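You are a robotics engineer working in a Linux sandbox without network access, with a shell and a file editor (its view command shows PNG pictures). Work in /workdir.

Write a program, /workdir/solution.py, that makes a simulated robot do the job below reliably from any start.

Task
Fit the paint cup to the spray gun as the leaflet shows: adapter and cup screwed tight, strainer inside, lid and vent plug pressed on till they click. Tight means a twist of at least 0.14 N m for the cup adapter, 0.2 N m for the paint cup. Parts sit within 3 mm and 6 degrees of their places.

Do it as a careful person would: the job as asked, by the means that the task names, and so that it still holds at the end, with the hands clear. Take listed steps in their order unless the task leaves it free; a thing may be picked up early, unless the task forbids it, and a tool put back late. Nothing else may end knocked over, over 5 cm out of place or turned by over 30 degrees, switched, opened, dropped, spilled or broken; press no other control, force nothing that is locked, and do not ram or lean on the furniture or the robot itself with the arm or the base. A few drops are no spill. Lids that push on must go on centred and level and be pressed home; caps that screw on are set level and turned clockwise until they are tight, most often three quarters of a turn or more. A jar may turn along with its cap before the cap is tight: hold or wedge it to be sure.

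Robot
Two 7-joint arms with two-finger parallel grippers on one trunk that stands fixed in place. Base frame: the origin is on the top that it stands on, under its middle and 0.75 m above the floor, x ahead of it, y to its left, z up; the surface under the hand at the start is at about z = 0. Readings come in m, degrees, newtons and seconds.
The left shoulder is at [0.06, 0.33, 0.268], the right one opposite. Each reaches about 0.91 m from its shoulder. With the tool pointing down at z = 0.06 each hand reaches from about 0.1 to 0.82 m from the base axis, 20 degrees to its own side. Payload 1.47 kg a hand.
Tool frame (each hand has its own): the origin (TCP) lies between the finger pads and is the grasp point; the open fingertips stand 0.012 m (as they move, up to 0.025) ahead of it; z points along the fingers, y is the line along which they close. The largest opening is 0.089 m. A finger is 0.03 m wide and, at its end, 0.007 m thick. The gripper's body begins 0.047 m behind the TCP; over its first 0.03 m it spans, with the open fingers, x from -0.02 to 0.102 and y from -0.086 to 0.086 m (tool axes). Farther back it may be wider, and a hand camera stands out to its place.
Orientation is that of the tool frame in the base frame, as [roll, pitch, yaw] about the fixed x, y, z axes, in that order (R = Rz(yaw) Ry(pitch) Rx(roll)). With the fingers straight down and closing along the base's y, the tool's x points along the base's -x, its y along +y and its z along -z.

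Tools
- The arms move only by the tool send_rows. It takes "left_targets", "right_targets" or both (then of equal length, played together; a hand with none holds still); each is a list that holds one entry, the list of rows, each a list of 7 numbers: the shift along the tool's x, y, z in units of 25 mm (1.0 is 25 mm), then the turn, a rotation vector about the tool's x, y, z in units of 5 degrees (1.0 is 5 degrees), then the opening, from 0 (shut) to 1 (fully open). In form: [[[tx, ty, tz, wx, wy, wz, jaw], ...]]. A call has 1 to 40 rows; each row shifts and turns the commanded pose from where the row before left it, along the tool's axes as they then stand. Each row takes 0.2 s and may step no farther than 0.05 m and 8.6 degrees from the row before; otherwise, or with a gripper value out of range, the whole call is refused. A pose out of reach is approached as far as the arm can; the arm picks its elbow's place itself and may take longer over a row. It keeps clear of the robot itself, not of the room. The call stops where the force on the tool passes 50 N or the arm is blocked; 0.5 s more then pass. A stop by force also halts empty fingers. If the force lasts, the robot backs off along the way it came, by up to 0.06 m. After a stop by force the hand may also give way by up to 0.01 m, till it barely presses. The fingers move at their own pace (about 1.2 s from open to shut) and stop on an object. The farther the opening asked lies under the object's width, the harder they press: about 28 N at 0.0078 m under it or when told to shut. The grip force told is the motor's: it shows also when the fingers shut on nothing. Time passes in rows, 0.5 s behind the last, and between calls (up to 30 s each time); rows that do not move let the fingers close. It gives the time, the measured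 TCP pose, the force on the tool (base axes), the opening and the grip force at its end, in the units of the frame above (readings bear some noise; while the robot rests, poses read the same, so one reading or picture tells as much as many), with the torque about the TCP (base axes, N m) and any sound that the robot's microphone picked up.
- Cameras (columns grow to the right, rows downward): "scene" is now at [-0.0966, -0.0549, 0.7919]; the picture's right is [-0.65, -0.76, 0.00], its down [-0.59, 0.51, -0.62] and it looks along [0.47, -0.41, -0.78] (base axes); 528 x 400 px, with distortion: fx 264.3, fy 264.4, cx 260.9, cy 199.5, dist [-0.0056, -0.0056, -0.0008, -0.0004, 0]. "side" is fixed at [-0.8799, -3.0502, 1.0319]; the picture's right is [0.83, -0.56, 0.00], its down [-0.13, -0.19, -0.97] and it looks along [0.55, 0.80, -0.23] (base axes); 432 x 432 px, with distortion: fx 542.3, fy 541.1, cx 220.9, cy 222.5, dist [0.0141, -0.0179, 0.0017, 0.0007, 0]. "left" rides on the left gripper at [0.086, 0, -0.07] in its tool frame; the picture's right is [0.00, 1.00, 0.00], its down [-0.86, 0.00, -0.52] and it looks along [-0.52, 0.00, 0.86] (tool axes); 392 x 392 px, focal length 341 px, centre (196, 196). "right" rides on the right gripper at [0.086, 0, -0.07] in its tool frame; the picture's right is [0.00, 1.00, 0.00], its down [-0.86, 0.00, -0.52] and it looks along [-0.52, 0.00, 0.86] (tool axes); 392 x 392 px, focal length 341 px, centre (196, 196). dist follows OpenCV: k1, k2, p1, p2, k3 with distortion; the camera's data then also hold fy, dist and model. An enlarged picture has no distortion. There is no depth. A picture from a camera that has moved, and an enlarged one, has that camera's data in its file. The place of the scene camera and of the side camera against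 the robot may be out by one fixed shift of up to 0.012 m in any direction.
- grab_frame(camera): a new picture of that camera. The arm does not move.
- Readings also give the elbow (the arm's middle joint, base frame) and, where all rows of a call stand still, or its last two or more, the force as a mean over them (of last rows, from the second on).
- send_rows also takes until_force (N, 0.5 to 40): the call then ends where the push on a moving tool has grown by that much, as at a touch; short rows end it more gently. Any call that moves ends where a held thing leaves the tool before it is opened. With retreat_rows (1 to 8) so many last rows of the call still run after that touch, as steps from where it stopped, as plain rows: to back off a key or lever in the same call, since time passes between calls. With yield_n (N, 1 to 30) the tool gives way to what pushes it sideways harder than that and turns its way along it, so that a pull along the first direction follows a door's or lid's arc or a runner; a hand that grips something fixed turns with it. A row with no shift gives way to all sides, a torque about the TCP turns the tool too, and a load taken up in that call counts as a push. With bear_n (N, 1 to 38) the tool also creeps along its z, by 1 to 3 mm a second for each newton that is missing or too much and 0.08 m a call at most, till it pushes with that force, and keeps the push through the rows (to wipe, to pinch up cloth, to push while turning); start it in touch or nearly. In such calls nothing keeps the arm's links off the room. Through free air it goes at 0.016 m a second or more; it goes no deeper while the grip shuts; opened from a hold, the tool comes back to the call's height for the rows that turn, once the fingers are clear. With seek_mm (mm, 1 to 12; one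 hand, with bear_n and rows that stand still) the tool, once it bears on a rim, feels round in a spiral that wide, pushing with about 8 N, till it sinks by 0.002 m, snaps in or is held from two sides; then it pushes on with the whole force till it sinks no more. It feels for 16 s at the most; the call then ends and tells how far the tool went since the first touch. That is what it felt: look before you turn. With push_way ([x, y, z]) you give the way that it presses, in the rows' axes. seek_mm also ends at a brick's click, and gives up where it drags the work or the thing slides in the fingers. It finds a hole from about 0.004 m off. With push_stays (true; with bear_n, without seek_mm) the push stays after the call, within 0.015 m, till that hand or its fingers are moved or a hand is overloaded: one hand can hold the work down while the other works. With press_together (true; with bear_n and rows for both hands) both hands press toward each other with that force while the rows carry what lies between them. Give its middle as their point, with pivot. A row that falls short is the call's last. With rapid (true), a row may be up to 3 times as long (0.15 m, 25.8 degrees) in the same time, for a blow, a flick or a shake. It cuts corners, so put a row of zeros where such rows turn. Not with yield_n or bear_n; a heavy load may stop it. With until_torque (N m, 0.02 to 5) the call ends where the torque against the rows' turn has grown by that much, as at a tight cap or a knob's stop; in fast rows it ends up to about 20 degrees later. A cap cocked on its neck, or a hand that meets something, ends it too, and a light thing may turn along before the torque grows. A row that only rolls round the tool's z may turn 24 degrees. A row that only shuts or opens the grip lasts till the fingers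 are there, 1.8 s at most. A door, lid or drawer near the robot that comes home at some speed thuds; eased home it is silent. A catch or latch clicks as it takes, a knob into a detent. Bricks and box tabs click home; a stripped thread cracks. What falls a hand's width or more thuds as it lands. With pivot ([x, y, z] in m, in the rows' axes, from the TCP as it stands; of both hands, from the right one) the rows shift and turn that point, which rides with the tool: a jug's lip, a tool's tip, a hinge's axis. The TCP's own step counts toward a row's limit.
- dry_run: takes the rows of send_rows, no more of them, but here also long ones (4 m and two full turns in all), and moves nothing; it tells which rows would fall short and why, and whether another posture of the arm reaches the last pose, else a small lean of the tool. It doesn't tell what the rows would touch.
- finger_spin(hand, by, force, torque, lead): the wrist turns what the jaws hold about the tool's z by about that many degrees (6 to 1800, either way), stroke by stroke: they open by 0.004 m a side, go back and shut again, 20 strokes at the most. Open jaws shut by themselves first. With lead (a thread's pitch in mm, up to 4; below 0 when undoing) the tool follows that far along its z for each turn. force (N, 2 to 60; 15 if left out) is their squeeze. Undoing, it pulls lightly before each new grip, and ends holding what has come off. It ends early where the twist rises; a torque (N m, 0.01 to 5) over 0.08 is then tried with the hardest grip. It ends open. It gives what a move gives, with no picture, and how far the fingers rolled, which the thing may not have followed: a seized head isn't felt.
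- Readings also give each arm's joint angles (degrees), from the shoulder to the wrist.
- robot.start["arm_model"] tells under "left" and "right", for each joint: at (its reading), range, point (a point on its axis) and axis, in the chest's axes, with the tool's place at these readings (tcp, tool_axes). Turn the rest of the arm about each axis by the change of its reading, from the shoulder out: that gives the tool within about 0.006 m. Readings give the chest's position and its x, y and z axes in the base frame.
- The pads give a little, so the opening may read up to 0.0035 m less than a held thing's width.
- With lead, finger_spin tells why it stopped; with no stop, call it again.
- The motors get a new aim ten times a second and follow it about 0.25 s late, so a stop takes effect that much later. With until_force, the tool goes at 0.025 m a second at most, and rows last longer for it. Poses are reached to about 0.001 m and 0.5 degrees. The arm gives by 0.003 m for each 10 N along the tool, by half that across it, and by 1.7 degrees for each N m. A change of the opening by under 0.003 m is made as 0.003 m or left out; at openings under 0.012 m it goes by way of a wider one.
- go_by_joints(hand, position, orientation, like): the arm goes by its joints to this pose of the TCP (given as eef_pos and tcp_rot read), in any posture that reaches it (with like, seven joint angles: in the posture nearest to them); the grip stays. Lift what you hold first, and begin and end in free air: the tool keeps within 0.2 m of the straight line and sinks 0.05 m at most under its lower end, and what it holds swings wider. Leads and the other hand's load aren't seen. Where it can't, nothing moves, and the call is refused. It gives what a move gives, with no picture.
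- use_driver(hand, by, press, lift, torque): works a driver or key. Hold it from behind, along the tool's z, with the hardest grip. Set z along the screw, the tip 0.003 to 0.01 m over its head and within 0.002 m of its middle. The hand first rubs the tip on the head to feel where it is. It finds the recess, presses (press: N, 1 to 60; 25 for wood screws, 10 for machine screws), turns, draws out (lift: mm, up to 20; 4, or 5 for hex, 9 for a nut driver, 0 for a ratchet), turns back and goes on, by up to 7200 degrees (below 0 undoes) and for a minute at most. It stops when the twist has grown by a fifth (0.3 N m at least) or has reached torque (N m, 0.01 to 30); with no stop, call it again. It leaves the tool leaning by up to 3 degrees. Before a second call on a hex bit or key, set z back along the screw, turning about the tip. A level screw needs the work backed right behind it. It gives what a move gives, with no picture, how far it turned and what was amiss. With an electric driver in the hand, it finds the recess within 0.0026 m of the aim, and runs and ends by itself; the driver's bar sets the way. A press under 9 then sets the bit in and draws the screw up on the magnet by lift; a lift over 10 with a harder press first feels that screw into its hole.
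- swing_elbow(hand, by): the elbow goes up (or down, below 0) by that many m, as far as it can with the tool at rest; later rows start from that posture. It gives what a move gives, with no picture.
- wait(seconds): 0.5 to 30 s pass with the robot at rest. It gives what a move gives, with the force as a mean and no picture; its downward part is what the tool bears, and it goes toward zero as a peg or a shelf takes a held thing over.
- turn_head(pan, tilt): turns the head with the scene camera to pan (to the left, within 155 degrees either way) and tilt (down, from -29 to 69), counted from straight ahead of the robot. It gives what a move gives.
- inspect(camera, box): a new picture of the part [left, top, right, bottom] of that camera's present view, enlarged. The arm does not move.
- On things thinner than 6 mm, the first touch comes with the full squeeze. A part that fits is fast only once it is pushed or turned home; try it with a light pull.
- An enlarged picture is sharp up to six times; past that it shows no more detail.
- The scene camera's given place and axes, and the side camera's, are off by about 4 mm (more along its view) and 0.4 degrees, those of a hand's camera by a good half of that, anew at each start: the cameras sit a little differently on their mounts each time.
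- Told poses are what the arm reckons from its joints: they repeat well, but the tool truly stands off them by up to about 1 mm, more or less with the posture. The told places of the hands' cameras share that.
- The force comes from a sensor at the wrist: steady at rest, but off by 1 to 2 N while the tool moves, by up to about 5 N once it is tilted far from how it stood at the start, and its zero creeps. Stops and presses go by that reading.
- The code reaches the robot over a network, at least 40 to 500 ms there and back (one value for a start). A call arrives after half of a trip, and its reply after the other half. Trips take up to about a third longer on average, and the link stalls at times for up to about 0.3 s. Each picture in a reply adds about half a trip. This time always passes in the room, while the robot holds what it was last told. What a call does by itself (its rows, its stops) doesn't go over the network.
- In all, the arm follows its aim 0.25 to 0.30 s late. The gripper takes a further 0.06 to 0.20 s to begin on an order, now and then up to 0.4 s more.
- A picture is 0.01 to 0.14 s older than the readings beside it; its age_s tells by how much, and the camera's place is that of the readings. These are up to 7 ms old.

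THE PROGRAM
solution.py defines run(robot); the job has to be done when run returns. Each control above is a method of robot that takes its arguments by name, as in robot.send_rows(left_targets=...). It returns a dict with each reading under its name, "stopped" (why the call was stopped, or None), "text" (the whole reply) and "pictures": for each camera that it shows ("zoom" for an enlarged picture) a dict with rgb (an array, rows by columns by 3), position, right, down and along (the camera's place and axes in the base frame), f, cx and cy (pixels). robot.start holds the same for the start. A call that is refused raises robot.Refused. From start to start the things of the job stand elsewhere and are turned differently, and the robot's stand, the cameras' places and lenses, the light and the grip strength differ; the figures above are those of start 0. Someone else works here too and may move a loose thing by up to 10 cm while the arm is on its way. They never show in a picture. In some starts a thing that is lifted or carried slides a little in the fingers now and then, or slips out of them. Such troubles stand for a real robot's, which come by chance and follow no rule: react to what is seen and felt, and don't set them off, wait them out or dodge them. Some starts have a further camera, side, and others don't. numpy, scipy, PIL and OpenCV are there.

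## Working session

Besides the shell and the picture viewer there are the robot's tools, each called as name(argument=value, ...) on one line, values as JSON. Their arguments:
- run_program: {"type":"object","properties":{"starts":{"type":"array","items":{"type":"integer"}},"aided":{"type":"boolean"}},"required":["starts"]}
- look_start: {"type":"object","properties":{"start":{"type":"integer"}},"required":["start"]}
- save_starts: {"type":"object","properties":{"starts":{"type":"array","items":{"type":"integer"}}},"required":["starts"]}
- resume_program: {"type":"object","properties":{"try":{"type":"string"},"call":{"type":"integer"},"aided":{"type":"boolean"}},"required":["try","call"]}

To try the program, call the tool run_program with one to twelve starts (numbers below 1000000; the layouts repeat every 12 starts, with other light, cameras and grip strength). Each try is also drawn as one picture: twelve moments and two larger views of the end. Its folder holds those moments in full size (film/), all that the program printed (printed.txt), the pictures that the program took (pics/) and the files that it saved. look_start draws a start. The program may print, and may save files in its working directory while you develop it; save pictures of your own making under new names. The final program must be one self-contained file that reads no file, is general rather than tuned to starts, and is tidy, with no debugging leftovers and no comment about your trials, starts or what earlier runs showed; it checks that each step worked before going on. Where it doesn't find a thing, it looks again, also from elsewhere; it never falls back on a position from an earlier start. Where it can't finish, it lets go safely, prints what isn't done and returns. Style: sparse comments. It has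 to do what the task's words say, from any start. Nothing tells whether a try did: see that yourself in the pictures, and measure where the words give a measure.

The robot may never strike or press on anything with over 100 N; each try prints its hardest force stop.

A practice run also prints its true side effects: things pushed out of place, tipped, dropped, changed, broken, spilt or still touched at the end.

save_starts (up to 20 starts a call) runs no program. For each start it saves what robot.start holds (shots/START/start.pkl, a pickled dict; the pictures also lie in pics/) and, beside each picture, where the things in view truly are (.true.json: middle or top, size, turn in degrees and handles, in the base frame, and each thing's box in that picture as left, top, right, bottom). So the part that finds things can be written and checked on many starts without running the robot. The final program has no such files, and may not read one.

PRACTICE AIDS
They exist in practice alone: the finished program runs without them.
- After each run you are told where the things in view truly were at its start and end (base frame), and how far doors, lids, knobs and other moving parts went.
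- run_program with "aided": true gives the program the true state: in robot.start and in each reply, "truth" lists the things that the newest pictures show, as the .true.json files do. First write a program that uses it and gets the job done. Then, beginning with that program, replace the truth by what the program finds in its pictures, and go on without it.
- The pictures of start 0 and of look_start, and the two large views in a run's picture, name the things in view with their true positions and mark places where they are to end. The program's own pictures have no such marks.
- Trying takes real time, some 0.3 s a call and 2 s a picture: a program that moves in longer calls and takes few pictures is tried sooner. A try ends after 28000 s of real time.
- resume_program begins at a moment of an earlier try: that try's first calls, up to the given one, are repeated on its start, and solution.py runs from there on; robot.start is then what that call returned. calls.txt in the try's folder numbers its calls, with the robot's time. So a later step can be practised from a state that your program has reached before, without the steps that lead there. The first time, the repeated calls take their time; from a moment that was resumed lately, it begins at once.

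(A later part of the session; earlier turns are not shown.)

```bash
cd /workdir && cat src/g_find.py src/h_cell.py
```

```text
# ---------------------------------------------------------------- finding things in pictures

TABLE_TINT, BOARD_TINT = np.array([0.27, 0.25]), np.array([0.16, 0.28])
PITCH = 2.5 * MM


def grid(middle, half):
    steps = np.arange(-round(half / PITCH), round(half / PITCH) + 1) * PITCH
    return np.dstack(np.meshgrid(middle[0] + steps, middle[1] + steps, middle[2:], indexing="ij"))


def tint(views, points):
    """The median colour that the views show at these points."""
    colours = np.vstack([view.sample(view.maps[ANY], view.project(points)[0])[view.shows(points)] for view in views])
    return np.median(colours[:, 1:], 0) / 1.3 if len(colours) > 50 else None


def mosaic(views, key, points):
    """How much of a colour the views show, on average, at each point of a level grid."""
    shown = np.array([view.shows(points) for view in views])
    values = np.array([view.sample(view.maps[key], view.project(points)[0]) for view in views])
    return np.float32((shown * values).sum(0) / np.maximum(shown.sum(0), 1))


def matches(views, middle, half, layers, yaws=(0,), count=1):
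    """The best (score, pose) for a pattern of layers (colour, block, rim), each at its block's height."""
    points, scores = grid(middle, half), 0
    for key, block, rim in layers:
        image = mosaic(views, key, points + block.T[2, 3] * Z)
        patch = grid(block.T[2, 3] * Z, np.linalg.norm(np.abs(block.T[:2, 3]) + block.half[:2]) + rim)
        stencils = [(far < 0, (far > 3 * MM) & (far < rim)) for far in (block.distance(patch @ turn(Z, yaw))
                                                                        for yaw in yaws)]
        scores += np.array([cv2.filter2D(image, -1, np.float32(a / a.sum() - b / b.sum()),
                                         borderType=cv2.BORDER_CONSTANT) for a, b in stencils]) / len(layers)
    best, which, found = scores.max(0), scores.argmax(0), []
    for _ in range(count):
        peak = np.unravel_index(best.argmax(), best.shape)
        found.append((best[peak], pose(points[peak], turn(Z, yaws[which[peak]]))))
        best[np.linalg.norm(points - points[peak], axis=2) < 0.03 + layers[0][1].half[0]] = -1
    return found


def find_board(views, middle):
    """The board's pose, or None."""
    score, T = matches(views, middle, 0.45, [(BOARD, box((-155, 155), (-90, 90), (-1, 1)), 0.03)], range(0, 180, 4))[0]
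    fits = [Fit(BOARD_LINES, views, T @ pose(axes=turn(Z, yaw)), [0.01, 0.01, 1e-4, 0.01, 0.01, 3], slack=MM)
            .refine(5 * MM, MM).judge(MM) for yaw in (0, 180)]
    best = max(fits, key=lambda fit: fit.score)
    return best.T if score > 0.3 and best.share > 0.35 else None


def find_gun(views, middle):
    """The pose of the gun's inlet, or None."""
    layers = [(SLATE, box((-47, 87), (-50, 50), (-157, -155)), 0.02),
              (BLUE, box((-45, -28), (-16, 16), (-20, -18)), 0.012),
              (BLUE, box((75, 87), (-6, 6), (-11, -9)), 0.012)]
    score, T = matches(views, middle * [1, 1, 0] + (BOARD_TOP + INLET_HEIGHT) * Z, 0.35, layers, range(0, 360, 4))[0]
    fit = Fit(GUN_LINES, views, T, [0.01, 0.01, 1e-4, 0.01, 0.01, 3], slack=MM).refine(4 * MM, MM).judge(MM)
    return fit.T if score > 0.3 and fit.share > 0.3 else None


def spots(views, part, middle, half):
    """Places, the likeliest first, where the part's colour shows in about its size."""
    radius = part.width / 2 / MM
    height = 14 if part is LID else radius + 6
    found = matches(views, middle + height * MM * Z, half,
                    [(part.colour, post(radius, (-1, 1)), (radius / 2 + 12) * MM)], count=5)
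    return [(score, T[:3, 3]) for score, T in found if score > 0.12]


def lowered(part, P, supports):
    """The pose at which the part rests on the supports."""
    for _ in range(3):
        P = shifted(P, -Z * room(supports, apply(P, part.shape.rings[::3, :3])))
    return P


def colouring(part, P, views):
    """How well the part's colour shows where it should."""
    ring = [0.4 * part.width * heading(a) + z * Z for a in range(0, 360, 45)
            for z in part.grip.mean() + np.ptp(part.grip) * np.array([-0.35, 0, 0.35])]
    return np.mean([view.sample(view.maps[part.paint], view.project(apply(P, ring))[0]) for view in views])


def filling(part, P, view, offsets):
    """How well the part's colour fills its outline, for each shift of its pose."""
    steps = np.linspace(-0.6, 0.6, 25) * np.hypot(part.shape.height, part.width)
    points = apply(P, part.grip.mean() * Z) + np.array(list(itertools.product(steps, steps))) @ view.T[:3, :2].T
    colours = part.shape.cast(apply(inverse(P), view.eye), unit(points - view.eye) @ P[:3, :3])[1]
    inside = colours >= 0 if part.paint == GREY else np.isin(colours, (part.paint, ANY))
    points = points + offsets[:, None]
    values = (view.sample(view.maps[part.paint], view.project(points)[0]) - 0.5) * view.shows(points)
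    return values @ inside / (inside.sum() + 1)


def identify(part, views, spot, supports):
    """The best fit of the part near a spot, however it lies."""
    fits, offsets = [], grid(np.zeros(3), 0.015 + part.width / 6).reshape(-1, 3)
    for tilt, yaw in [(0, 0), (180, 0)] + list(itertools.product((50, 90, 130), range(0, 360, 30))):
        axes = turn(Z, yaw) @ turn(Y, tilt)
        P = lowered(part, pose(spot + 0.05 * Z - axes[:, 2] * part.grip.mean(), axes), supports)
        liking = sum(filling(part, P, view, offsets) for view in views) - 2 * np.linalg.norm(offsets, axis=1)
        fit = Fit(part.shape, views, shifted(P, offsets[liking.argmax()]), [4 * MM] * 2 + [2 * MM] + [10] * 3)
        fits.append(fit.refine(MM + part.width / 12, 0.6 * MM, 5).judge(0.5 * MM))
    fits.sort(key=lambda fit: -fit.score)
    fits = [fit.refine(MM).judge() for fit in fits[:4]]
    P = max(fits, key=lambda fit: fit.score).T
    for bearing in range(0, 360, 60):
        fit = Fit(part.shape, views, P, [4 * MM] * 3 + [20] * 3, P[:3, :3])
        fits.append(fit.nudge(np.append([0, 0, 0], 0.35 * heading(bearing))).refine(2 * MM).judge())
    P = max(fits, key=lambda fit: fit.score).T
    fits.append(Fit(part.shape, views, part.reversed(P), [4 * MM] * 3 + [20] * 3).refine(1.5 * MM).judge())
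    return max(fits, key=lambda fit: fit.score)


# ---------------------------------------------------------------- the work place

SLANTS = [Z] + [turn(heading(a), 28) @ Z for a in range(0, 360, 45)]
SIDES = [turn(heading(a), 45) @ Z for a in range(0, 360, 45)]


class Cell:
    """What is known about the work place, and how the arms get about and look round in it."""

    def __init__(self, robot):
        self.robot, self.arms = robot, [Arm(robot, side) for side in ("right", "left")]
        self.middle = self.board = self.gun = None
        self.places, self.heights, self.fitted = {}, {}, []

    def other(self, arm):
        return self.arms[arm is self.arms[0]]

    def on_gun(self, height):
        return self.gun @ pose(height * Z)

    def set_gun(self, gun):
        """Notes where the gun stands, with what is on it."""
        self.gun = pose([*gun[:2, 3], BOARD_TOP + INLET_HEIGHT], swing(gun[:3, 2], Z) @ gun[:3, :3])
        self.places.update({part: self.on_gun(height) for part, height in self.heights.items()})

    def set_on_gun(self, part, height):
        self.heights[part], self.places[part] = height, self.on_gun(height)

    def park(self, arm):
        """An upright posture with the shoulder's bulge turned away from the work."""
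        toward = self.middle - arm.chain.shoulder
        bearing = np.degrees(np.arctan2(toward[1], toward[0])) * arm.chain.axes[0, 2]
        return np.radians([min(bearing + 90, 150), -35, 0, 65, 0, 55, np.clip(np.degrees(arm.q[6]), -120, 120)])

    def is_parked(self, arm):
        return np.abs(arm.q - self.park(arm)) @ Chain.LEVERS < 0.3

    def supports(self):
        lid = placed(LID.blocks[:1], self.on_gun(LID.seat)) if LID in self.fitted else []
        return [TABLE, BOARD_BLOCKS[0].moved(self.board), GUN_BLOCKS[0].moved(self.gun)] + lid

    def things(self, without=None):
        blocks = [TABLE] + MAST
        if self.gun is not None:
            blocks += placed(BOARD_BLOCKS, self.board) + placed(GUN_BLOCKS, self.gun)
        for part, P in self.places.items():
            blocks += placed(part.blocks, P) if part is not without else []
        return blocks

    def stands(self):
        return [block for arm in self.arms for block in arm.chain.berth]

    @staticmethod
    def bodies(*arms):
        return [block for arm in arms for block in arm.blocks() + arm.chain.stand]

    def beyond(self):
        """The room round the work area that has not been looked at, where the arms stay high."""
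        blocks = [box((255, 900), (-900, 900), (0, 140)), box((300, 900), (-900, 900), (0, 290)),
                  box((-30, 900), (320, 1500), (0, 100)), box((120, 900), (540, 1500), (0, 440)),
                  box((290, 900), (480, 1500), (0, 1200))]
        if self.gun is None:
            blocks.append(box((-900, 900), (-900, 900), (0, 190)))
        return placed(blocks, pose(self.middle * [1, 1, 0]))

    def obstacles(self, arm, without=None):
        other = self.other(arm)
        return self.things(without) + self.beyond() + other.berth(None if self.is_parked(other) else self.park(other))

    def travel(self, arm, q=None):
        """Takes an arm to a posture once the other is parked, or parks it."""
        other = self.other(arm)
        if q is None:
            q = self.park(arm)
        elif not self.is_parked(other):
            self.travel(other)
        for attempt in range(3):
            blocks = self.obstacles(arm)
            try:
                return arm.follow(arm.chain.route(arm.q, q, blocks, arm.balls(), RANDOM, arm.part is not None))
            except Trouble as trouble:
                if attempt == 2 or isinstance(trouble, Slip):
                    raise

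    def face(self, arm, points, distance, directions, without=None):
        """Brings the hand's camera to where it best sees the points, from one of the directions."""
        cameras = np.array([pose(points.mean(0) + distance * d, swing(Z, -d) @ turn(Z, roll))
                            for d in directions for roll in range(0, 360, 45)])
        past_load = pose(axes=turn(X, -17 if arm.part else 0))
        cost, q, which = postures(arm, cameras @ past_load @ inverse(CAMERA), self.obstacles(arm), arm.balls(),
                                  3 + 24 // len(directions), with_hand=True)
        if not len(q):
            raise Trouble("no place to look from")
        cost, q, which = cost[:80], q[:80], which[:80]
        eyes = cameras[which, None, None, :3, 3]
        sight = points[:, None] + np.linspace(0.1, 0.9, 18)[:, None] * (eyes - points[:, None])
        hidden = room(self.things(without) + arm.chain.stand, sight) < 5 * MM
        hidden |= (mutual(sight, arm.chain.links(q)[1][:, None, :13]) < Chain.RADII[:13]).any((2, 3))
        self.travel(arm, q[np.argmin(cost + 4 * hidden.mean(1))])

    def nearest(self, point):
        """The arm to look with: the one near the point, unless the other would have to be parked with a load."""
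        return min(self.arms, key=lambda arm: np.linalg.norm(arm.chain.shoulder - point) + (arm.part is None)
                   + 0.2 * self.is_parked(arm))

    def ready(self, arm):
        """Gets a camera ready for use, over the work area."""
        if not arm.calibrated:
            self.face(arm, self.middle[None], 0.45, SLANTS)
            arm.calibrate()
            view = arm.look()
            if self.board is None:
                colour, wanted = tint([view], grid(self.middle, 0.25)), TABLE_TINT
            else:
                colour, wanted = self.board_tint([view.hide(self.things(), 3 * MM)]), BOARD_TINT
            arm.white = arm.white + (0 if colour is None else colour - wanted)

    def board_tint(self, views):
        return tint(views, apply(self.board, grid(5 * MM * Z, 0.08) * [1.8, 1, 1]))

    def find_work_area(self):
        """Finds roughly where the board lies, with the head's camera."""
        picture = self.robot.start["pictures"]["scene"]
        for pan in (0, -45, 45, -80, 80, None):
            view = View(picture, camera_of(picture)).hide(MAST[:3] + self.bodies(*self.arms))
            colour = tint([view], grid(0.3 * X, 0.35))
            view.balance(np.zeros(2) if colour is None else colour - TABLE_TINT)
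            score, T = matches([view], 0.3 * X + BOARD_TOP * Z, 0.7, [(BOARD, post(90, (-1, 1)), 0.2)])[0]
            if score > 0.2:
                self.middle = T[:3, 3]
                return
            if pan is not None:
                self.robot.turn_head(pan=pan, tilt=60)
                picture = self.robot.grab_frame(camera="scene")["pictures"]["scene"]
        raise Trouble("the board is not to be seen")

    def overview(self, arm, offsets):
        """Views from high over the work area, as far as the arm can take them."""
        views = []
        for offset in offsets:
            points = grid(self.middle + offset + 0.02 * Z, 0.12)[::24, ::24].reshape(-1, 3)
            for directions in ([Z], SLANTS):
                with contextlib.suppress(Trouble):
                    self.face(arm, points, 0.5, directions)
                    views.append(arm.look().hide(MAST + self.bodies(self.other(arm)) + arm.load(), 5 * MM))
                    break
        return views

    def survey(self):
        """Looks over the work area, finds the board and the gun, and returns the views."""
        arm = self.nearest(self.middle)
        self.ready(arm)
        views = self.overview(arm, [0 * X]) or self.overview(arm, [0.1 * X, 0.1 * Y, -0.1 * Y])
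        if not views:
            raise Trouble("there is no place to look from")
        for offsets in ([0.19 * Y, -0.19 * Y], [0.1 * X, 0.1 * Y - 0.05 * X, -0.1 * Y - 0.05 * X]):
            board = find_board(views, self.middle)
            self.middle = self.middle if board is None else board[:3, 3]
            views += self.overview(arm, offsets)
            board = find_board(views, self.middle)
            gun = None if board is None else find_gun(views, board[:3, 3])
            if gun is not None:
                self.middle, self.board = board[:3, 3], board
                self.set_gun(gun)
                mounted = [block for part in self.heights for block in placed(part.blocks, self.places[part])]
                return [view.hide(placed(GUN_BLOCKS, gun) + mounted, 3 * MM) for view in views]
        raise Trouble("the gun is not to be seen")

    def close_views(self, part, spot, directions, parallax, views=()):
        """Adds two close views of a spot, from directions that differ by the parallax."""
        arm, views = self.nearest(spot), list(views)
        self.ready(arm)
        for _ in range(2):
            fresh = [d for d in directions if all(angle(d, view.eye - spot) > parallax for view in views)]
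            self.face(arm, spot + part.width / 2 * np.array([X, Y, -X, -Y]), 0.27, fresh or directions, part)
            views.append(arm.look(spot, 1.25 * max(part.shape.height, part.width) + 0.035).hide(self.things(part)))
        return views

    def examine(self, part, spot):
        """The part's pose if it lies at the spot, from two close looks or, in doubt, four; or None."""
        views = self.close_views(part, spot, SLANTS, 24)
        fit = identify(part, views, spot, self.supports())
        if part.sure - 0.3 < fit.share < part.sure and colouring(part, fit.T, views) > 0.3:
            spot = apply(fit.T, part.grip.mean() * Z)
            with contextlib.suppress(Trouble):
                views = self.close_views(part, spot, SLANTS + SIDES, 24, views)
                fit = identify(part, views, spot, self.supports())
        if fit.share > part.sure - 0.15 and colouring(part, fit.T, views) > 0.5:
            return self.rested(part, fit.T)
        return None

    def find_on_gun(self, part):
        """Looks whether the part is on the gun, upright or not, and notes how."""
        guesses = [self.on_gun(height) for height in (part.seat, part.rest, part.entry)]
        guesses += [self.on_gun(part.entry + height) @ pose(axes=DOWN) for height in (part.grip[1], part.shape.height)]
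        views = self.close_views(part, apply(guesses[1], part.grip.mean() * Z), SIDES, 50)
        fit = max((best_fit(part.shape, views, P, [5, 5, 3, 8, 8, 0.01]) for P in guesses), key=lambda f: f.score)
        if fit.share < 0.5 or colouring(part, fit.T, views) < 0.5:
            return False
        foot = apply(inverse(self.gun), fit.T[:3, 3])
        if angle(fit.T[:3, 2], Z) < 4.5 and foot[2] < part.inside and np.hypot(*foot[:2]) < 5 * MM:
            self.set_gun(shifted(self.gun, (fit.T[:3, 3] - self.gun[:3, 3])))
            self.set_on_gun(part, np.clip(foot[2], part.seat, part.rest))
        else:
            self.places[part] = fit.T
        return True

    def is_seated(self, P):
        holders = apply(self.board, [(x * MM, y * MM, 0) for x, y, *_ in HOLDERS])
        near = np.linalg.norm((holders - P[:3, 3])[:, :2], axis=1).min() < 6 * MM
        return abs(P[2, 2]) > 0.96 and (near or P[2, 3] > 0.1)

    def rested(self, part, P):
        """The seen pose, put right by the knowledge that the part rests on something."""
        if self.is_seated(P):
            return P
        axis, centre = P[:3, 2], pose(apply(P, part.shape.middle))
        for level in (np.sign(axis[2]) * Z, axis * [1, 1, 0]):
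            if angle(axis, level) < 3:
                P = centre @ pose(axes=swing(axis, level)) @ inverse(centre) @ P
        low = lowered(part, P, self.supports())
        return low if apart(low, P)[0] < 4.5 * MM else P

    def locate(self, part, views):
        """Finds a loose part in the views, or in further ones."""
        self.places.pop(part, None)
        tried = []
        for offsets in ([], [0.33 * Y, -0.33 * Y, 0.16 * X], [0.2 * Y - 0.15 * X, -0.2 * Y - 0.15 * X]):
            for offset in offsets:
                arm = self.nearest(self.middle + offset)
                self.ready(arm)
                views = views + self.overview(arm, [offset])
            found = spots(views, part, self.middle * [1, 1, 0], 0.6)
            if LID in self.fitted:
                found += spots(views, part, apply(self.places[LID], LID.grip[1] * Z), 0.03)[:1]
            if part is CUP:
                holder = apply(self.board, np.array([*HOLDERS[3][:2], 50]) * MM)
                found.append((mosaic(views, GREY, grid(holder, 0.015)).mean() - 0.15, holder))
            found.sort(key=lambda f: 1.5 * np.linalg.norm(f[1] - self.middle) - f[0])
            for _, spot in [f for f in found if all(np.linalg.norm(f[1] - old) > 0.02 for old in tried)][:3]:
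                tried.append(spot)
                try:
                    P = self.examine(part, spot)
                except Trouble:
                    continue
                if P is not None:
                    self.places[part] = P
                    return
        raise Trouble(f"the {part.name} is not to be found")
```

```bash
cd /workdir && cat src/e_motion.py; md5sum solution.py
```

```text
# ---------------------------------------------------------------- one arm of the robot

class Arm:
    """Moves one arm, and looks through its hand's camera."""

    def __init__(self, robot, side):
        self.robot, self.side, self.chain = robot, side, Chain(robot.start, side)
        self.mount, self.white, self.calibrated = CAMERA, np.zeros(2), False
        self.take(robot.start)
        self.gape, self.settled = self.opening, True
        self.part = self.hold = None
        self.clicks = 0

    def take(self, reply):
        def reading(name):
            return np.array(reply[f"{self.side}_{name}"])

        self.T = pose(reading("eef_pos"), Rotation.from_euler("xyz", reading("tcp_rot"), degrees=True).as_matrix())
        self.q, self.opening = np.radians(reading("joint angles")), float(reading("opening"))

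    def ask(self, name, **arguments):
        try:
            return getattr(self.robot, name)(**arguments)
        except self.robot.Refused as refusal:
            raise Refusal(f"{name} was refused: {refusal}") from None

    def call(self, name, **arguments):
        reply = self.ask(name, **arguments)
        self.take(reply)
        self.settled = name == "wait"
        heard = str(reply.get("heard"))
        self.clicks += heard.count("snap") + heard.count("click") - heard.count("pop")
        if self.part and (self.opening < 2 * MM or "left the tool" in (reply["stopped"] or "")):
            self.take(self.ask("wait", seconds=1.5))
            if self.opening < 2 * MM:
                part, self.part = self.part, None
                raise Slip(f"the {part.name} slipped out of the hand")
        return reply

    def settle(self):
        if not self.settled:
            self.call("wait", seconds=0.6)

    def send(self, rows, **options):
        jaw = float(np.clip(self.gape / WIDEST, 0, 1))
        rows = [[float(v) for v in row] + [jaw] for row in rows]
        return self.call("send_rows", **{f"{self.side}_targets": [rows]}, **options)

    def move(self, goal, step=0.02, **options):
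        """Goes straight to a pose; a short way is taken in rows of about step."""
        far, spin = apart(self.T, goal)
        count = int(np.clip(np.ceil(max(far / step, spin / 6)), 1, 40))
        poses = [between(self.T, goal, k / count) for k in range(count + 1)]
        steps = [inverse(a) @ b for a, b in zip(poses, poses[1:])]
        return self.send([[*S[:3, 3] / 0.025, *Rotation.from_matrix(S[:3, :3]).as_rotvec(degrees=True) / 5]
                          for S in steps], **options)

    def reach(self, goal, within=1.5 * MM, short=0.0, **options):
        """Goes straight to a pose, and makes sure that it got there; a touch may stop it this much short."""
        for _ in range(3):
            stopped = self.move(goal, **options)["stopped"]
            far, spin = apart(self.T, goal)
            if stopped or far < within and spin < np.degrees(within / 0.05):
                break
        if far > max(within, short if stopped else 2.5 * MM) or spin > max(2, np.degrees(within / 0.05)):
            raise Trouble(f"the {self.side} hand stopped {far / MM:.0f} mm short ({stopped})")

    def jaws(self, gape):
        self.gape = gape
        return self.send([np.zeros(6)])

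    def hop(self, q):
        """Goes by the joints to a posture near by, and tells whether the robot would."""
        T = self.chain.forward(q)[0][0]
        try:
            reply = self.call("go_by_joints", hand=self.side, position=T[:3, 3].tolist(),
                              orientation=Rotation.from_matrix(T[:3, :3]).as_euler("xyz", degrees=True).tolist(),
                              like=np.degrees(q).tolist())
        except Refusal:
            return False
        if reply["stopped"] or np.abs(np.diff(self.chain.links([self.q, q])[1], axis=0)).max() > 0.08:
            raise Trouble(f"the {self.side} arm left its way ({reply['stopped']})")
        return True

    def follow(self, way):
        """Goes through postures, in hops short enough to keep to the planned way and not to fling a load."""
        longest = 0.14 if self.part else 0.45
        for start, goal in zip(way, way[1:]):
            length = np.abs(goal - start) @ Chain.LEVERS
            left = length
            while left > 0.002:
                for stride in left / np.ceil(left / longest) * np.array([1, 0.7, 1.3, 2, 3, 0.4, 0.2]):
                    q = goal + (start - goal) * max(left - stride, 0) / length
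                    if (stride >= left or self.chain.agility(q)[0] > Chain.STIFF or stride < 0.1) and self.hop(q):
                        break
                else:
                    raise Trouble(f"the {self.side} arm finds no way")
                left -= stride

    def blocks(self, q=None):
        """The arm's links, and then its hand."""
        (T,), (balls,) = self.chain.links(self.q if q is None else q)
        return ([Block(pose(c), (0, 0, 0), pad=r) for c, r in zip(balls, Chain.RADII)]
                + placed(sum(hand_blocks(self.opening), []), T))

    def berth(self, q=None):
        return [block.grown(Chain.BERTH - 3 * MM) for block in self.blocks(q)] + self.chain.berth

    def balls(self):
        load = apply(self.hold, self.part.skin) if self.part else np.zeros((0, 3))
        return hand_balls(self.opening, False, load)

    def picture(self, box=None):
        self.settle()
        if box is None:
            picture = self.ask("grab_frame", camera=self.side)["pictures"][self.side]
        else:
            picture = self.ask("inspect", camera=self.side, box=[int(v) for v in box])["pictures"]["zoom"]
        # The picture tells the tool's axes more finely than the readings do.
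        self.T = pose(self.T[:3, 3], camera_of(picture)[:3, :3] @ CAMERA[:3, :3].T)
        return picture

    def look(self, point=None, size=0.0):
        """A view of everything, or of a field of this size round a point."""
        box = None
        if point is not None:
            local = apply(inverse(self.T @ self.mount), point)
            scale = 341 / max(local[2], 0.01)
            half = int(np.clip(size * scale / 2, 33, 196))
            middle = np.clip(196 + local[:2] * scale, half, 392 - half).astype(int)
            box = [*middle - half, *middle + half]
        view = View(self.picture(box), self.T @ self.mount, self.white)
        fingers, body = hand_blocks(self.opening)
        return view.hide(placed(fingers + body[:2], self.T) + self.blocks()[:13] + self.chain.stand)

    def is_askew(self):
        return abs(self.hold[1, 2]) > 0.1

    def trust_touch(self, rise):
        """Notes that the load is this much higher than it seemed, which is an error along the line of sight."""
        way = unit(apply(self.hold, self.part.shape.middle) - self.mount[:3, 3])
        way = way if abs(way @ self.T[2, :3]) > 0.5 else self.T[2, :3]
        self.hold = shifted(self.hold, way * rise / (way @ self.T[2, :3]))

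    def load(self):
        return placed(self.part.blocks, self.T @ self.hold) if self.part else []

    def calibrate(self):
        """Finds where the camera truly sits on the hand, from how it sees the fingers."""
        models, views = [], []
        for gape, boxes in ((0.022, [(108, 216, 284, 392)]), (0.053, [(70, 140, 322, 392)]),
                            (WIDEST, [(0, 200, 192, 392), (200, 200, 392, 392)])):
            self.jaws(gape)
            for box in boxes:
                views.append(View(self.picture(box), CAMERA))
                models.append(finger_lines(self.opening))
        fit = Fit(models, views, np.eye(4), [2 * MM] * 3 + [0.15] * 3, slack=0).refine(4 * MM, steps=12).judge()
        if fit.share < 0.5:
            raise Trouble("the fingers are not seen clearly")
        self.mount, self.calibrated = inverse(fit.T) @ CAMERA, True


41adab5624f78bcec6b2000ec9d1edb4  solution.py
```

run_program(starts=[60,61,62,63,64,65,66,67,68,69,70,71], aided=false)

```text
start 60: the program ran to its end; ended at 789 s after 438 calls; force stops 0; side effects: none; picture: runs/038_start60/film.png
truly, at the start (base frame, m): spray gun middle [0.27, -0.294, 0.098], turned -93.0 degrees; paint strainer middle [0.34, -0.196, 0.017], turned -16.0 degrees; cup adapter middle [0.192, -0.206, 0.021], turned 1.0 degrees; paint cup middle [0.289, -0.428, 0.05], turned -93.0 degrees; cup lid middle [0.21, -0.429, 0.016], turned 168.0 degrees; vent plug middle [0.176, -0.249, 0.02], turned -93.0 degrees; webcam middle [0.351, 0.108, 0.044], turned 90.0 degrees; desk calendar middle [0.565, 0.095, 0.064], turned 94.0 degrees; spray gun leaflet middle [0.648, -0.25, 0.133], turned -90.0 degrees; purple tape roll middle [0.511, -0.432, 0.023],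 turned 90.0 degrees; spray gun board middle [0.239, -0.302, 0.015], turned -93.0 degrees
truly, at the end (base frame, m): spray gun middle [0.27, -0.292, 0.098], turned -94.0 degrees; paint strainer middle [0.271, -0.278, 0.199], turned -125.0 degrees; cup adapter middle [0.271, -0.278, 0.185], turned 68.0 degrees; paint cup middle [0.271, -0.278, 0.234], turned -167.0 degrees; cup lid middle [0.271, -0.278, 0.275], turned -158.0 degrees; vent plug middle [0.271, -0.278, 0.285], turned -126.0 degrees
truly, parts that move: computer monitor power button slides from 0 (shut) to 4 (open) mm: -0 at the start, -0 to -0 on the way, -0 at the end
The adapter, strainer, cup, lid and vent plug are fitted.

start 61: the program ran to its end; ended at 942 s after 540 calls; force stops 0; side effects: none; picture: runs/038_start61/film.png
truly, at the start (base frame, m): spray gun middle [0.299, -0.278, 0.098], turned -93.0 degrees; cup adapter middle [0.262, -0.102, 0.013], turned 51.0 degrees; paint cup middle [0.318, -0.413, 0.05], turned -93.0 degrees; cup lid middle [0.188, -0.433, 0.013], turned 64.0 degrees; purple tape roll middle [0.511, -0.432, 0.023], turned 90.0 degrees; webcam middle [0.351, 0.108, 0.044], turned 90.0 degrees; spray gun board middle [0.269, -0.287, 0.015], turned -93.0 degrees; spray gun leaflet middle [0.649, -0.262, 0.133], turned -90.0 degrees; desk calendar middle [0.565, 0.095, 0.064], turned 94.0 degrees
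truly, at the end (base frame, m): spray gun middle [0.3, -0.279, 0.098], turned -95.0 degrees; paint strainer middle [0.302, -0.264, 0.199], turned 108.0 degrees; cup adapter middle [0.301, -0.264, 0.185], turned 15.0 degrees; paint cup middle [0.301, -0.264, 0.234], turned -108.0 degrees; cup lid middle [0.301, -0.264, 0.275], turned 74.0 degrees; vent plug middle [0.301, -0.264, 0.285], turned -111.0 degrees
truly, parts that move: computer monitor power button slides from 0 (shut) to 4 (open) mm: -0 at the start, -0 to -0 on the way, -0 at the end
Looking again: the vent plug slipped out of the hand.
The adapter, strainer, cup, lid and vent plug are fitted.

start 62: the program ran to its end; ended at 761 s after 463 calls; force stops 0; side effects: none; picture: runs/038_start62/film.png
truly, at the start (base frame, m): spray gun middle [0.308, -0.3, 0.098], turned -89.0 degrees; paint strainer middle [0.223, -0.147, 0.017], turned -98.0 degrees; cup adapter middle [0.285, -0.195, 0.021], turned 10.0 degrees; paint cup middle [0.336, -0.432, 0.05], turned -89.0 degrees; cup lid middle [0.196, -0.406, 0.016], turned 116.0 degrees; vent plug middle [0.216, -0.307, 0.016], turned 94.0 degrees; purple tape roll middle [0.511, -0.432, 0.023], turned 90.0 degrees; desk calendar middle [0.565, 0.095, 0.064], turned 94.0 degrees; webcam middle [0.351, 0.108, 0.044], turned 90.0 degrees; spray gun board middle [0.278, -0.31, 0.015], turned -89.0 degrees; spray gun leaflet middle [0.648, -0.25, 0.133], turned -90.0 degrees; computer mouse middle [0.465, 0.27, 0.019], turned 170.0 degrees
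truly, at the end (base frame, m): spray gun middle [0.308, -0.299, 0.098], turned -89.0 degrees; cup adapter middle [0.308, -0.284, 0.185], turned 110.0 degrees; paint cup middle [0.308, -0.284, 0.234], turned -116.0 degrees; cup lid middle [0.308, -0.284, 0.275], turned 96.0 degrees; vent plug middle [0.308, -0.284, 0.285], turned -96.0 degrees
Looking again: the vent plug is not where it was.
The adapter, strainer, cup, lid and vent plug are fitted.

start 63: the program ran to its end; ended at 807 s after 461 calls; force stops 0; side effects: none; picture: runs/038_start63/film.png
truly, at the start (base frame, m): spray gun middle [0.35, -0.299, 0.098], turned -177.0 degrees; paint strainer middle [0.218, -0.215, 0.025], turned 3.0 degrees; cup adapter middle [0.345, -0.211, 0.021], turned -64.0 degrees; paint cup middle [0.325, -0.419, 0.05], turned -94.0 degrees; cup lid middle [0.18, -0.379, 0.015], turned -32.0 degrees; vent plug middle [0.293, -0.179, 0.016], turned 96.0 degrees; desk calendar middle [0.565, 0.095, 0.064], turned 94.0 degrees; webcam middle [0.351, 0.108, 0.044], turned 90.0 degrees; purple tape roll middle [0.511, -0.432, 0.023], turned 90.0 degrees; spray gun leaflet middle [0.648, -0.25, 0.133], turned -90.0 degrees; computer monitor power button middle [0.491, 0.303, 0.084], slid to -0.0 (shut 0.0, open 0.004); spray gun board middle [0.279, -0.292, 0.015], turned -94.0 degrees; computer mouse middle [0.465, 0.27, 0.019], turned 170.0 degrees; portable hard drive middle [0.29, 0.24, 0.011], turned 98.0 degrees
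truly, at the end (base frame, m): spray gun middle [0.349, -0.297, 0.098], turned -179.0 degrees; cup adapter middle [0.364, -0.296, 0.185], turned 75.0 degrees; paint cup middle [0.364, -0.296, 0.234], turned -2.0 degrees; cup lid middle [0.364, -0.296, 0.275], turned 78.0 degrees; vent plug middle [0.364, -0.296, 0.285], turned 88.0 degrees
truly, parts that move: computer monitor power button slides from 0 (shut) to 4 (open) mm: -0 at the start, -0 to -0 on the way, -0 at the end
Looking again: the cup lid slipped out of the hand.
The adapter, strainer, cup, lid and vent plug are fitted.

start 64: the program ran to its end; ended at 1025 s after 558 calls; force stops 0; side effects: none; picture: runs/038_start64/film.png
truly, at the start (base frame, m): spray gun middle [0.332, -0.289, 0.098], turned -98.0 degrees; paint strainer middle [0.224, -0.234, 0.025], turned 41.0 degrees; cup adapter middle [0.283, -0.171, 0.021], turned 147.0 degrees; paint cup middle [0.284, -0.433, 0.036], turned -92.0 degrees; cup lid middle [0.181, -0.376, 0.016], turned -34.0 degrees; vent plug middle [0.196, -0.312, 0.016], turned -48.0 degrees; webcam middle [0.351, 0.108, 0.044], turned 90.0 degrees; desk calendar middle [0.565, 0.095, 0.064], turned 94.0 degrees; spray gun leaflet middle [0.648, -0.25, 0.133], turned -90.0 degrees
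truly, at the end (base frame, m): spray gun middle [0.328, -0.288, 0.098], turned -103.0 degrees; paint strainer middle [0.332, -0.274, 0.199], turned 121.0 degrees; cup adapter middle [0.332, -0.273, 0.185], turned 58.0 degrees; paint cup middle [0.332, -0.273, 0.234], turned -25.0 degrees; cup lid middle [0.332, -0.273, 0.275], turned -34.0 degrees; vent plug middle [0.332, -0.273, 0.285], turned 64.0 degrees
Looking again: the cup adapter is not where it was.
Looking again: the paint cup is not where it was.
The adapter, strainer, cup, lid and vent plug are fitted.

start 65: the program ran to its end; ended at 921 s after 547 calls; force stops 0; side effects: none; picture: runs/038_start65/film.png
truly, at the start (base frame, m): spray gun middle [0.331, -0.27, 0.098], turned 106.0 degrees; cup adapter middle [0.242, -0.086, 0.012], turned 109.0 degrees; paint cup middle [0.303, -0.577, 0.028], turned 92.0 degrees; cup lid middle [0.163, -0.426, 0.013], turned 19.0 degrees; vent plug middle [0.247, -0.148, 0.015], turned 128.0 degrees; webcam middle [0.351, 0.108, 0.044], turned 90.0 degrees
truly, at the end (base frame, m): spray gun middle [0.33, -0.27, 0.098], turned 106.0 degrees; cup adapter middle [0.334, -0.284, 0.185], turned 36.0 degrees; paint cup middle [0.334, -0.284, 0.234], turned 31.0 degrees; cup lid middle [0.334, -0.284, 0.275], turned 83.0 degrees; vent plug middle [0.334, -0.284, 0.285], turned 110.0 degrees
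truly, parts that move: computer monitor power button slides from 0 (shut) to 4 (open) mm: -0 at the start, -0 to -0 on the way, -0 at the end
Looking again: the paint cup is not where it was.
The adapter, strainer, cup, lid and vent plug are fitted.

start 66: the program ran to its end; ended at 939 s after 514 calls; force stops 0; side effects: none; picture: runs/038_start66/film.png
truly, at the start (base frame, m): spray gun middle [0.326, -0.292, 0.098], turned 150.0 degrees; paint strainer middle [0.249, -0.163, 0.025], turned -134.0 degrees; cup adapter middle [0.3, -0.183, 0.027], turned -86.0 degrees; paint cup middle [0.34, -0.574, 0.028], turned 95.0 degrees; cup lid middle [0.183, -0.409, 0.016], turned -149.0 degrees; vent plug middle [0.194, -0.268, 0.02], turned -86.0 degrees; webcam middle [0.351, 0.108, 0.044], turned 90.0 degrees; desk calendar middle [0.565, 0.095, 0.064], turned 94.0 degrees; spray gun leaflet middle [0.648, -0.25, 0.133], turned -90.0 degrees; portable hard drive middle [0.29, 0.24, 0.011], turned 98.0 degrees; spray gun board middle [0.263, -0.314, 0.015], turned -86.0 degrees; computer monitor power button middle [0.491, 0.303, 0.084], slid to -0.0 (shut 0.0, open 0.004); computer mouse middle [0.465, 0.27, 0.019], turned 170.0 degrees
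truly, at the end (base frame, m): spray gun middle [0.327, -0.292, 0.098], turned 150.0 degrees; paint strainer middle [0.339, -0.299, 0.199], turned 77.0 degrees; cup adapter middle [0.34, -0.3, 0.185], turned -154.0 degrees; paint cup middle [0.34, -0.3, 0.234], turned 92.0 degrees; cup lid middle [0.34, -0.3, 0.275], turned 12.0 degrees; vent plug middle [0.34, -0.3, 0.285], turned -99.0 degrees
truly, parts that move: computer monitor power button slides from 0 (shut) to 4 (open) mm: -0 at the start, -0 to -0 on the way, -0 at the end
Looking again: the paint strainer slipped out of the hand.
The adapter, strainer, cup, lid and vent plug are fitted.

start 67: the program ran to its end; ended at 935 s after 507 calls; force stops 0; side effects: none; picture: runs/038_start67/film.png
truly, at the start (base frame, m): spray gun middle [0.312, -0.261, 0.098], turned 52.0 degrees; cup adapter middle [0.188, -0.27, 0.021], turned -6.0 degrees; paint cup middle [0.328, -0.397, 0.05], turned -81.0 degrees; cup lid middle [0.21, -0.416, 0.016], turned 91.0 degrees; purple tape roll middle [0.511, -0.432, 0.023], turned 90.0 degrees; spray gun board middle [0.253, -0.285, 0.015], turned -81.0 degrees; webcam middle [0.351, 0.108, 0.044], turned 90.0 degrees; spray gun leaflet middle [0.648, -0.25, 0.133], turned -90.0 degrees; desk calendar middle [0.565, 0.095, 0.064], turned 94.0 degrees
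truly, at the end (base frame, m): spray gun middle [0.313, -0.261, 0.098], turned 51.0 degrees; paint strainer middle [0.304, -0.272, 0.199], turned -12.0 degrees; cup adapter middle [0.304, -0.272, 0.185], turned 129.0 degrees; paint cup middle [0.304, -0.272, 0.234], turned -144.0 degrees; cup lid middle [0.304, -0.272, 0.275], turned 29.0 degrees; vent plug middle [0.304, -0.272, 0.285], turned -79.0 degrees
The adapter, strainer, cup, lid and vent plug are fitted.

start 68: the program ran to its end; ended at 993 s after 562 calls; force stops 0; side effects: none; picture: runs/038_start68/film.png
truly, at the start (base frame, m): spray gun middle [0.2, -0.011, 0.098], turned -92.0 degrees; paint strainer middle [0.18, 0.097, 0.025], turned -1.0 degrees; cup adapter middle [0.296, 0.127, 0.013], turned -11.0 degrees; paint cup middle [0.184, -0.246, 0.028], turned -94.0 degrees; cup lid middle [0.114, -0.17, 0.016], turned 93.0 degrees; vent plug middle [0.124, -0.032, 0.016], turned -118.0 degrees; purple tape roll middle [0.461, -0.182, 0.023], turned 90.0 degrees; spray gun leaflet middle [0.598, 0.0, 0.133], turned -90.0 degrees; webcam middle [0.301, 0.358, 0.044], turned 90.0 degrees; spray gun board middle [0.17, -0.02, 0.015], turned -92.0 degrees; desk calendar middle [0.515, 0.345, 0.064], turned 94.0 degrees
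truly, at the end (base frame, m): spray gun middle [0.2, -0.011, 0.098], turned -92.0 degrees; paint strainer middle [0.201, 0.004, 0.199], turned -20.0 degrees; cup adapter middle [0.201, 0.004, 0.185], turned -177.0 degrees; paint cup middle [0.201, 0.004, 0.234], turned -76.0 degrees; cup lid middle [0.201, 0.004, 0.275], turned -119.0 degrees; vent plug middle [0.201, 0.004, 0.285], turned -34.0 degrees
truly, parts that move: computer monitor power button slides from 0 (shut) to 4 (open) mm: -0 at the start, -0 to -0 on the way, -0 at the end
The adapter, strainer, cup, lid and vent plug are fitted.

start 69: the program ran to its end; ended at 1127 s after 609 calls; force stops 0; side effects: none; picture: runs/038_start69/film.png
truly, at the start (base frame, m): spray gun middle [0.275, -0.286, 0.098], turned -97.0 degrees; cup adapter middle [0.188, -0.302, 0.021], turned -103.0 degrees; paint cup middle [0.285, -0.421, 0.05], turned -97.0 degrees; cup lid middle [0.187, -0.427, 0.016], turned -110.0 degrees; webcam middle [0.351, 0.108, 0.044], turned 90.0 degrees; desk calendar middle [0.565, 0.095, 0.064], turned 94.0 degrees; spray gun leaflet middle [0.648, -0.25, 0.133], turned -90.0 degrees
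truly, at the end (base frame, m): spray gun middle [0.276, -0.285, 0.098], turned -97.0 degrees; cup adapter middle [0.277, -0.27, 0.185], turned 80.0 degrees; paint cup middle [0.277, -0.27, 0.234], turned 113.0 degrees; cup lid middle [0.277, -0.27, 0.275], turned 64.0 degrees; vent plug middle [0.277, -0.27, 0.285], turned 160.0 degrees
truly, parts that move: computer monitor power button slides from 0 (shut) to 4 (open) mm: -0 at the start, -0 to -0 on the way, -0 at the end
The adapter, strainer, cup, lid and vent plug are fitted.

start 70: the program ran to its end; ended at 2682 s after 1366 calls; force stops 0; side effects: none; picture: runs/038_start70/film.png
truly, at the start (base frame, m): spray gun middle [0.18, -0.06, 0.098], turned -90.0 degrees; paint strainer middle [0.082, 0.106, 0.006], turned -12.0 degrees; cup adapter middle [0.037, -0.139, 0.017], turned -164.0 degrees; paint cup middle [0.225, -0.307, 0.028], turned -96.0 degrees; cup lid middle [0.087, -0.23, 0.014], turned 149.0 degrees; vent plug middle [0.101, -0.032, 0.016], turned -78.0 degrees; spray gun leaflet middle [0.548, -0.05, 0.133], turned -90.0 degrees; purple tape roll middle [0.411, -0.232, 0.023], turned 90.0 degrees; desk calendar middle [0.465, 0.295, 0.064], turned 94.0 degrees
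truly, at the end (base frame, m): spray gun middle [0.182, -0.058, 0.098], turned -93.0 degrees; cup adapter middle [0.183, -0.043, 0.185], turned 43.0 degrees; paint cup middle [0.183, -0.043, 0.234], turned -60.0 degrees; cup lid middle [0.183, -0.043, 0.275], turned 128.0 degrees; vent plug middle [0.183, -0.043, 0.285], turned 75.0 degrees
truly, parts that move: computer monitor power button slides from 0 (shut) to 4 (open) mm: -0 at the start, -0 to -0 on the way, -0 at the end
Looking again: no free way for the arm.
Looking again: the cup adapter cannot be brought to its place as it was held.
Looking again: the paint cup does not sit right.
Looking again: the paint cup is not to be found.
Looking again: the paint cup is not to be found.
Looking again: the vent plug is not where it was.
The adapter, strainer, cup, lid and vent plug are fitted.

start 71: the program ran to its end; ended at 1002 s after 629 calls; force stops 0; side effects: none; picture: runs/038_start71/film.png
truly, at the start (base frame, m): spray gun middle [0.291, -0.228, 0.098], turned -147.0 degrees; cup adapter middle [0.163, -0.175, 0.021], turned 113.0 degrees; paint cup middle [0.367, -0.497, 0.028], turned -69.0 degrees; cup lid middle [0.212, -0.411, 0.016], turned -96.0 degrees; webcam middle [0.351, 0.108, 0.044], turned 90.0 degrees; desk calendar middle [0.565, 0.095, 0.064], turned 94.0 degrees
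truly, at the end (base frame, m): spray gun middle [0.291, -0.229, 0.098], turned -149.0 degrees; paint strainer middle [0.304, -0.221, 0.199], turned -104.0 degrees; cup adapter middle [0.304, -0.221, 0.185], turned 69.0 degrees; paint cup middle [0.304, -0.221, 0.234], turned 98.0 degrees; cup lid middle [0.304, -0.221, 0.275], turned 100.0 degrees; vent plug middle [0.304, -0.221, 0.285], turned 1.0 degrees
Looking again: the vent plug slipped out of the hand.
The adapter, strainer, cup, lid and vent plug are fitted.
```

View /workdir/runs/038_start70/film.png

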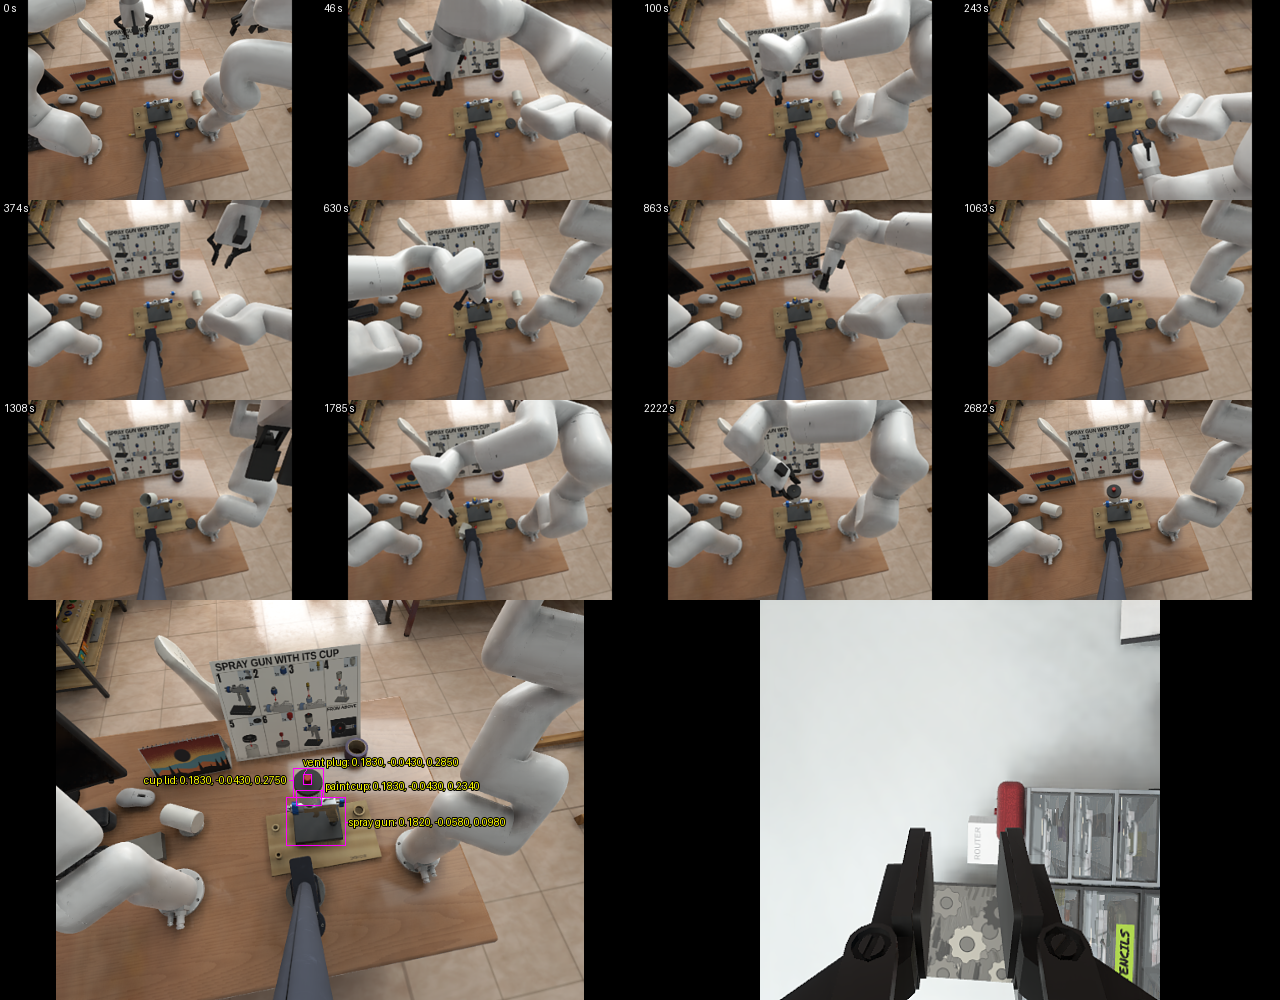

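```bash
cd /workdir && ls runs/038_start70 runs/038_start70/film; ls runs/038_start70/pics | wc -l; head -5 runs/038_start70/calls.txt | cut -c1-250; grep -n finger_spin runs/038_start*/calls.txt | cut -c1-260
```

```text
runs/038_start70:
calls.txt
film
film.png
pics
printed.txt
solution.py

runs/038_start70/film:
00_0s.png
01_46s.png
02_100s.png
03_243s.png
04_374s.png
05_630s.png
06_863s.png
07_1063s.png
08_1308s.png
09_1785s.png
10_2222s.png
11_2682s.png
318
1 2.0 s go_by_joints
2 3.5 s go_by_joints
3 5.2 s go_by_joints
4 6.7 s go_by_joints
5 8.2 s go_by_joints
runs/038_start60/calls.txt:162:162 289.3 s finger_spin
runs/038_start60/calls.txt:163:163 311.7 s finger_spin
runs/038_start60/calls.txt:292:292 548.4 s finger_spin
runs/038_start60/calls.txt:293:293 571.5 s finger_spin
runs/038_start61/calls.txt:147:147 270.9 s finger_spin
runs/038_start61/calls.txt:148:148 294.0 s finger_spin
runs/038_start61/calls.txt:309:309 592.9 s finger_spin
runs/038_start62/calls.txt:138:138 256.9 s finger_spin
runs/038_start62/calls.txt:252:252 456.9 s finger_spin
runs/038_start62/calls.txt:253:253 479.0 s finger_spin
runs/038_start63/calls.txt:130:130 261.7 s finger_spin
runs/038_start63/calls.txt:244:244 497.1 s finger_spin
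runs/038_start64/calls.txt:190:190 345.6 s finger_spin
runs/038_start64/calls.txt:191:191 368.2 s finger_spin
runs/038_start64/calls.txt:357:357 672.4 s finger_spin
runs/038_start64/calls.txt:358:358 721.5 s finger_spin
runs/038_start65/calls.txt:177:177 297.8 s finger_spin
runs/038_start65/calls.txt:178:178 336.9 s finger_spin
runs/038_start65/calls.txt:402:402 727.9 s finger_spin
runs/038_start66/calls.txt:130:130 272.3 s finger_spin
runs/038_start66/calls.txt:375:375 716.5 s finger_spin
runs/038_start67/calls.txt:210:210 407.6 s finger_spin
runs/038_start67/calls.txt:333:333 669.6 s finger_spin
runs/038_start68/calls.txt:156:156 312.4 s finger_spin
runs/038_start68/calls.txt:346:346 656.7 s finger_spin
runs/038_start69/calls.txt:229:229 438.4 s finger_spin
runs/038_start69/calls.txt:357:357 696.3 s finger_spin
runs/038_start69/calls.txt:358:358 728.2 s finger_spin
runs/038_start70/calls.txt:327:327 630.5 s finger_spin
runs/038_start70/calls.txt:328:328 652.9 s finger_spin
runs/038_start70/calls.txt:1062:1062 2110.4 s finger_spin
runs/038_start71/calls.txt:196:196 352.2 s finger_spin
runs/038_start71/calls.txt:351:351 626.0 s finger_spin
```

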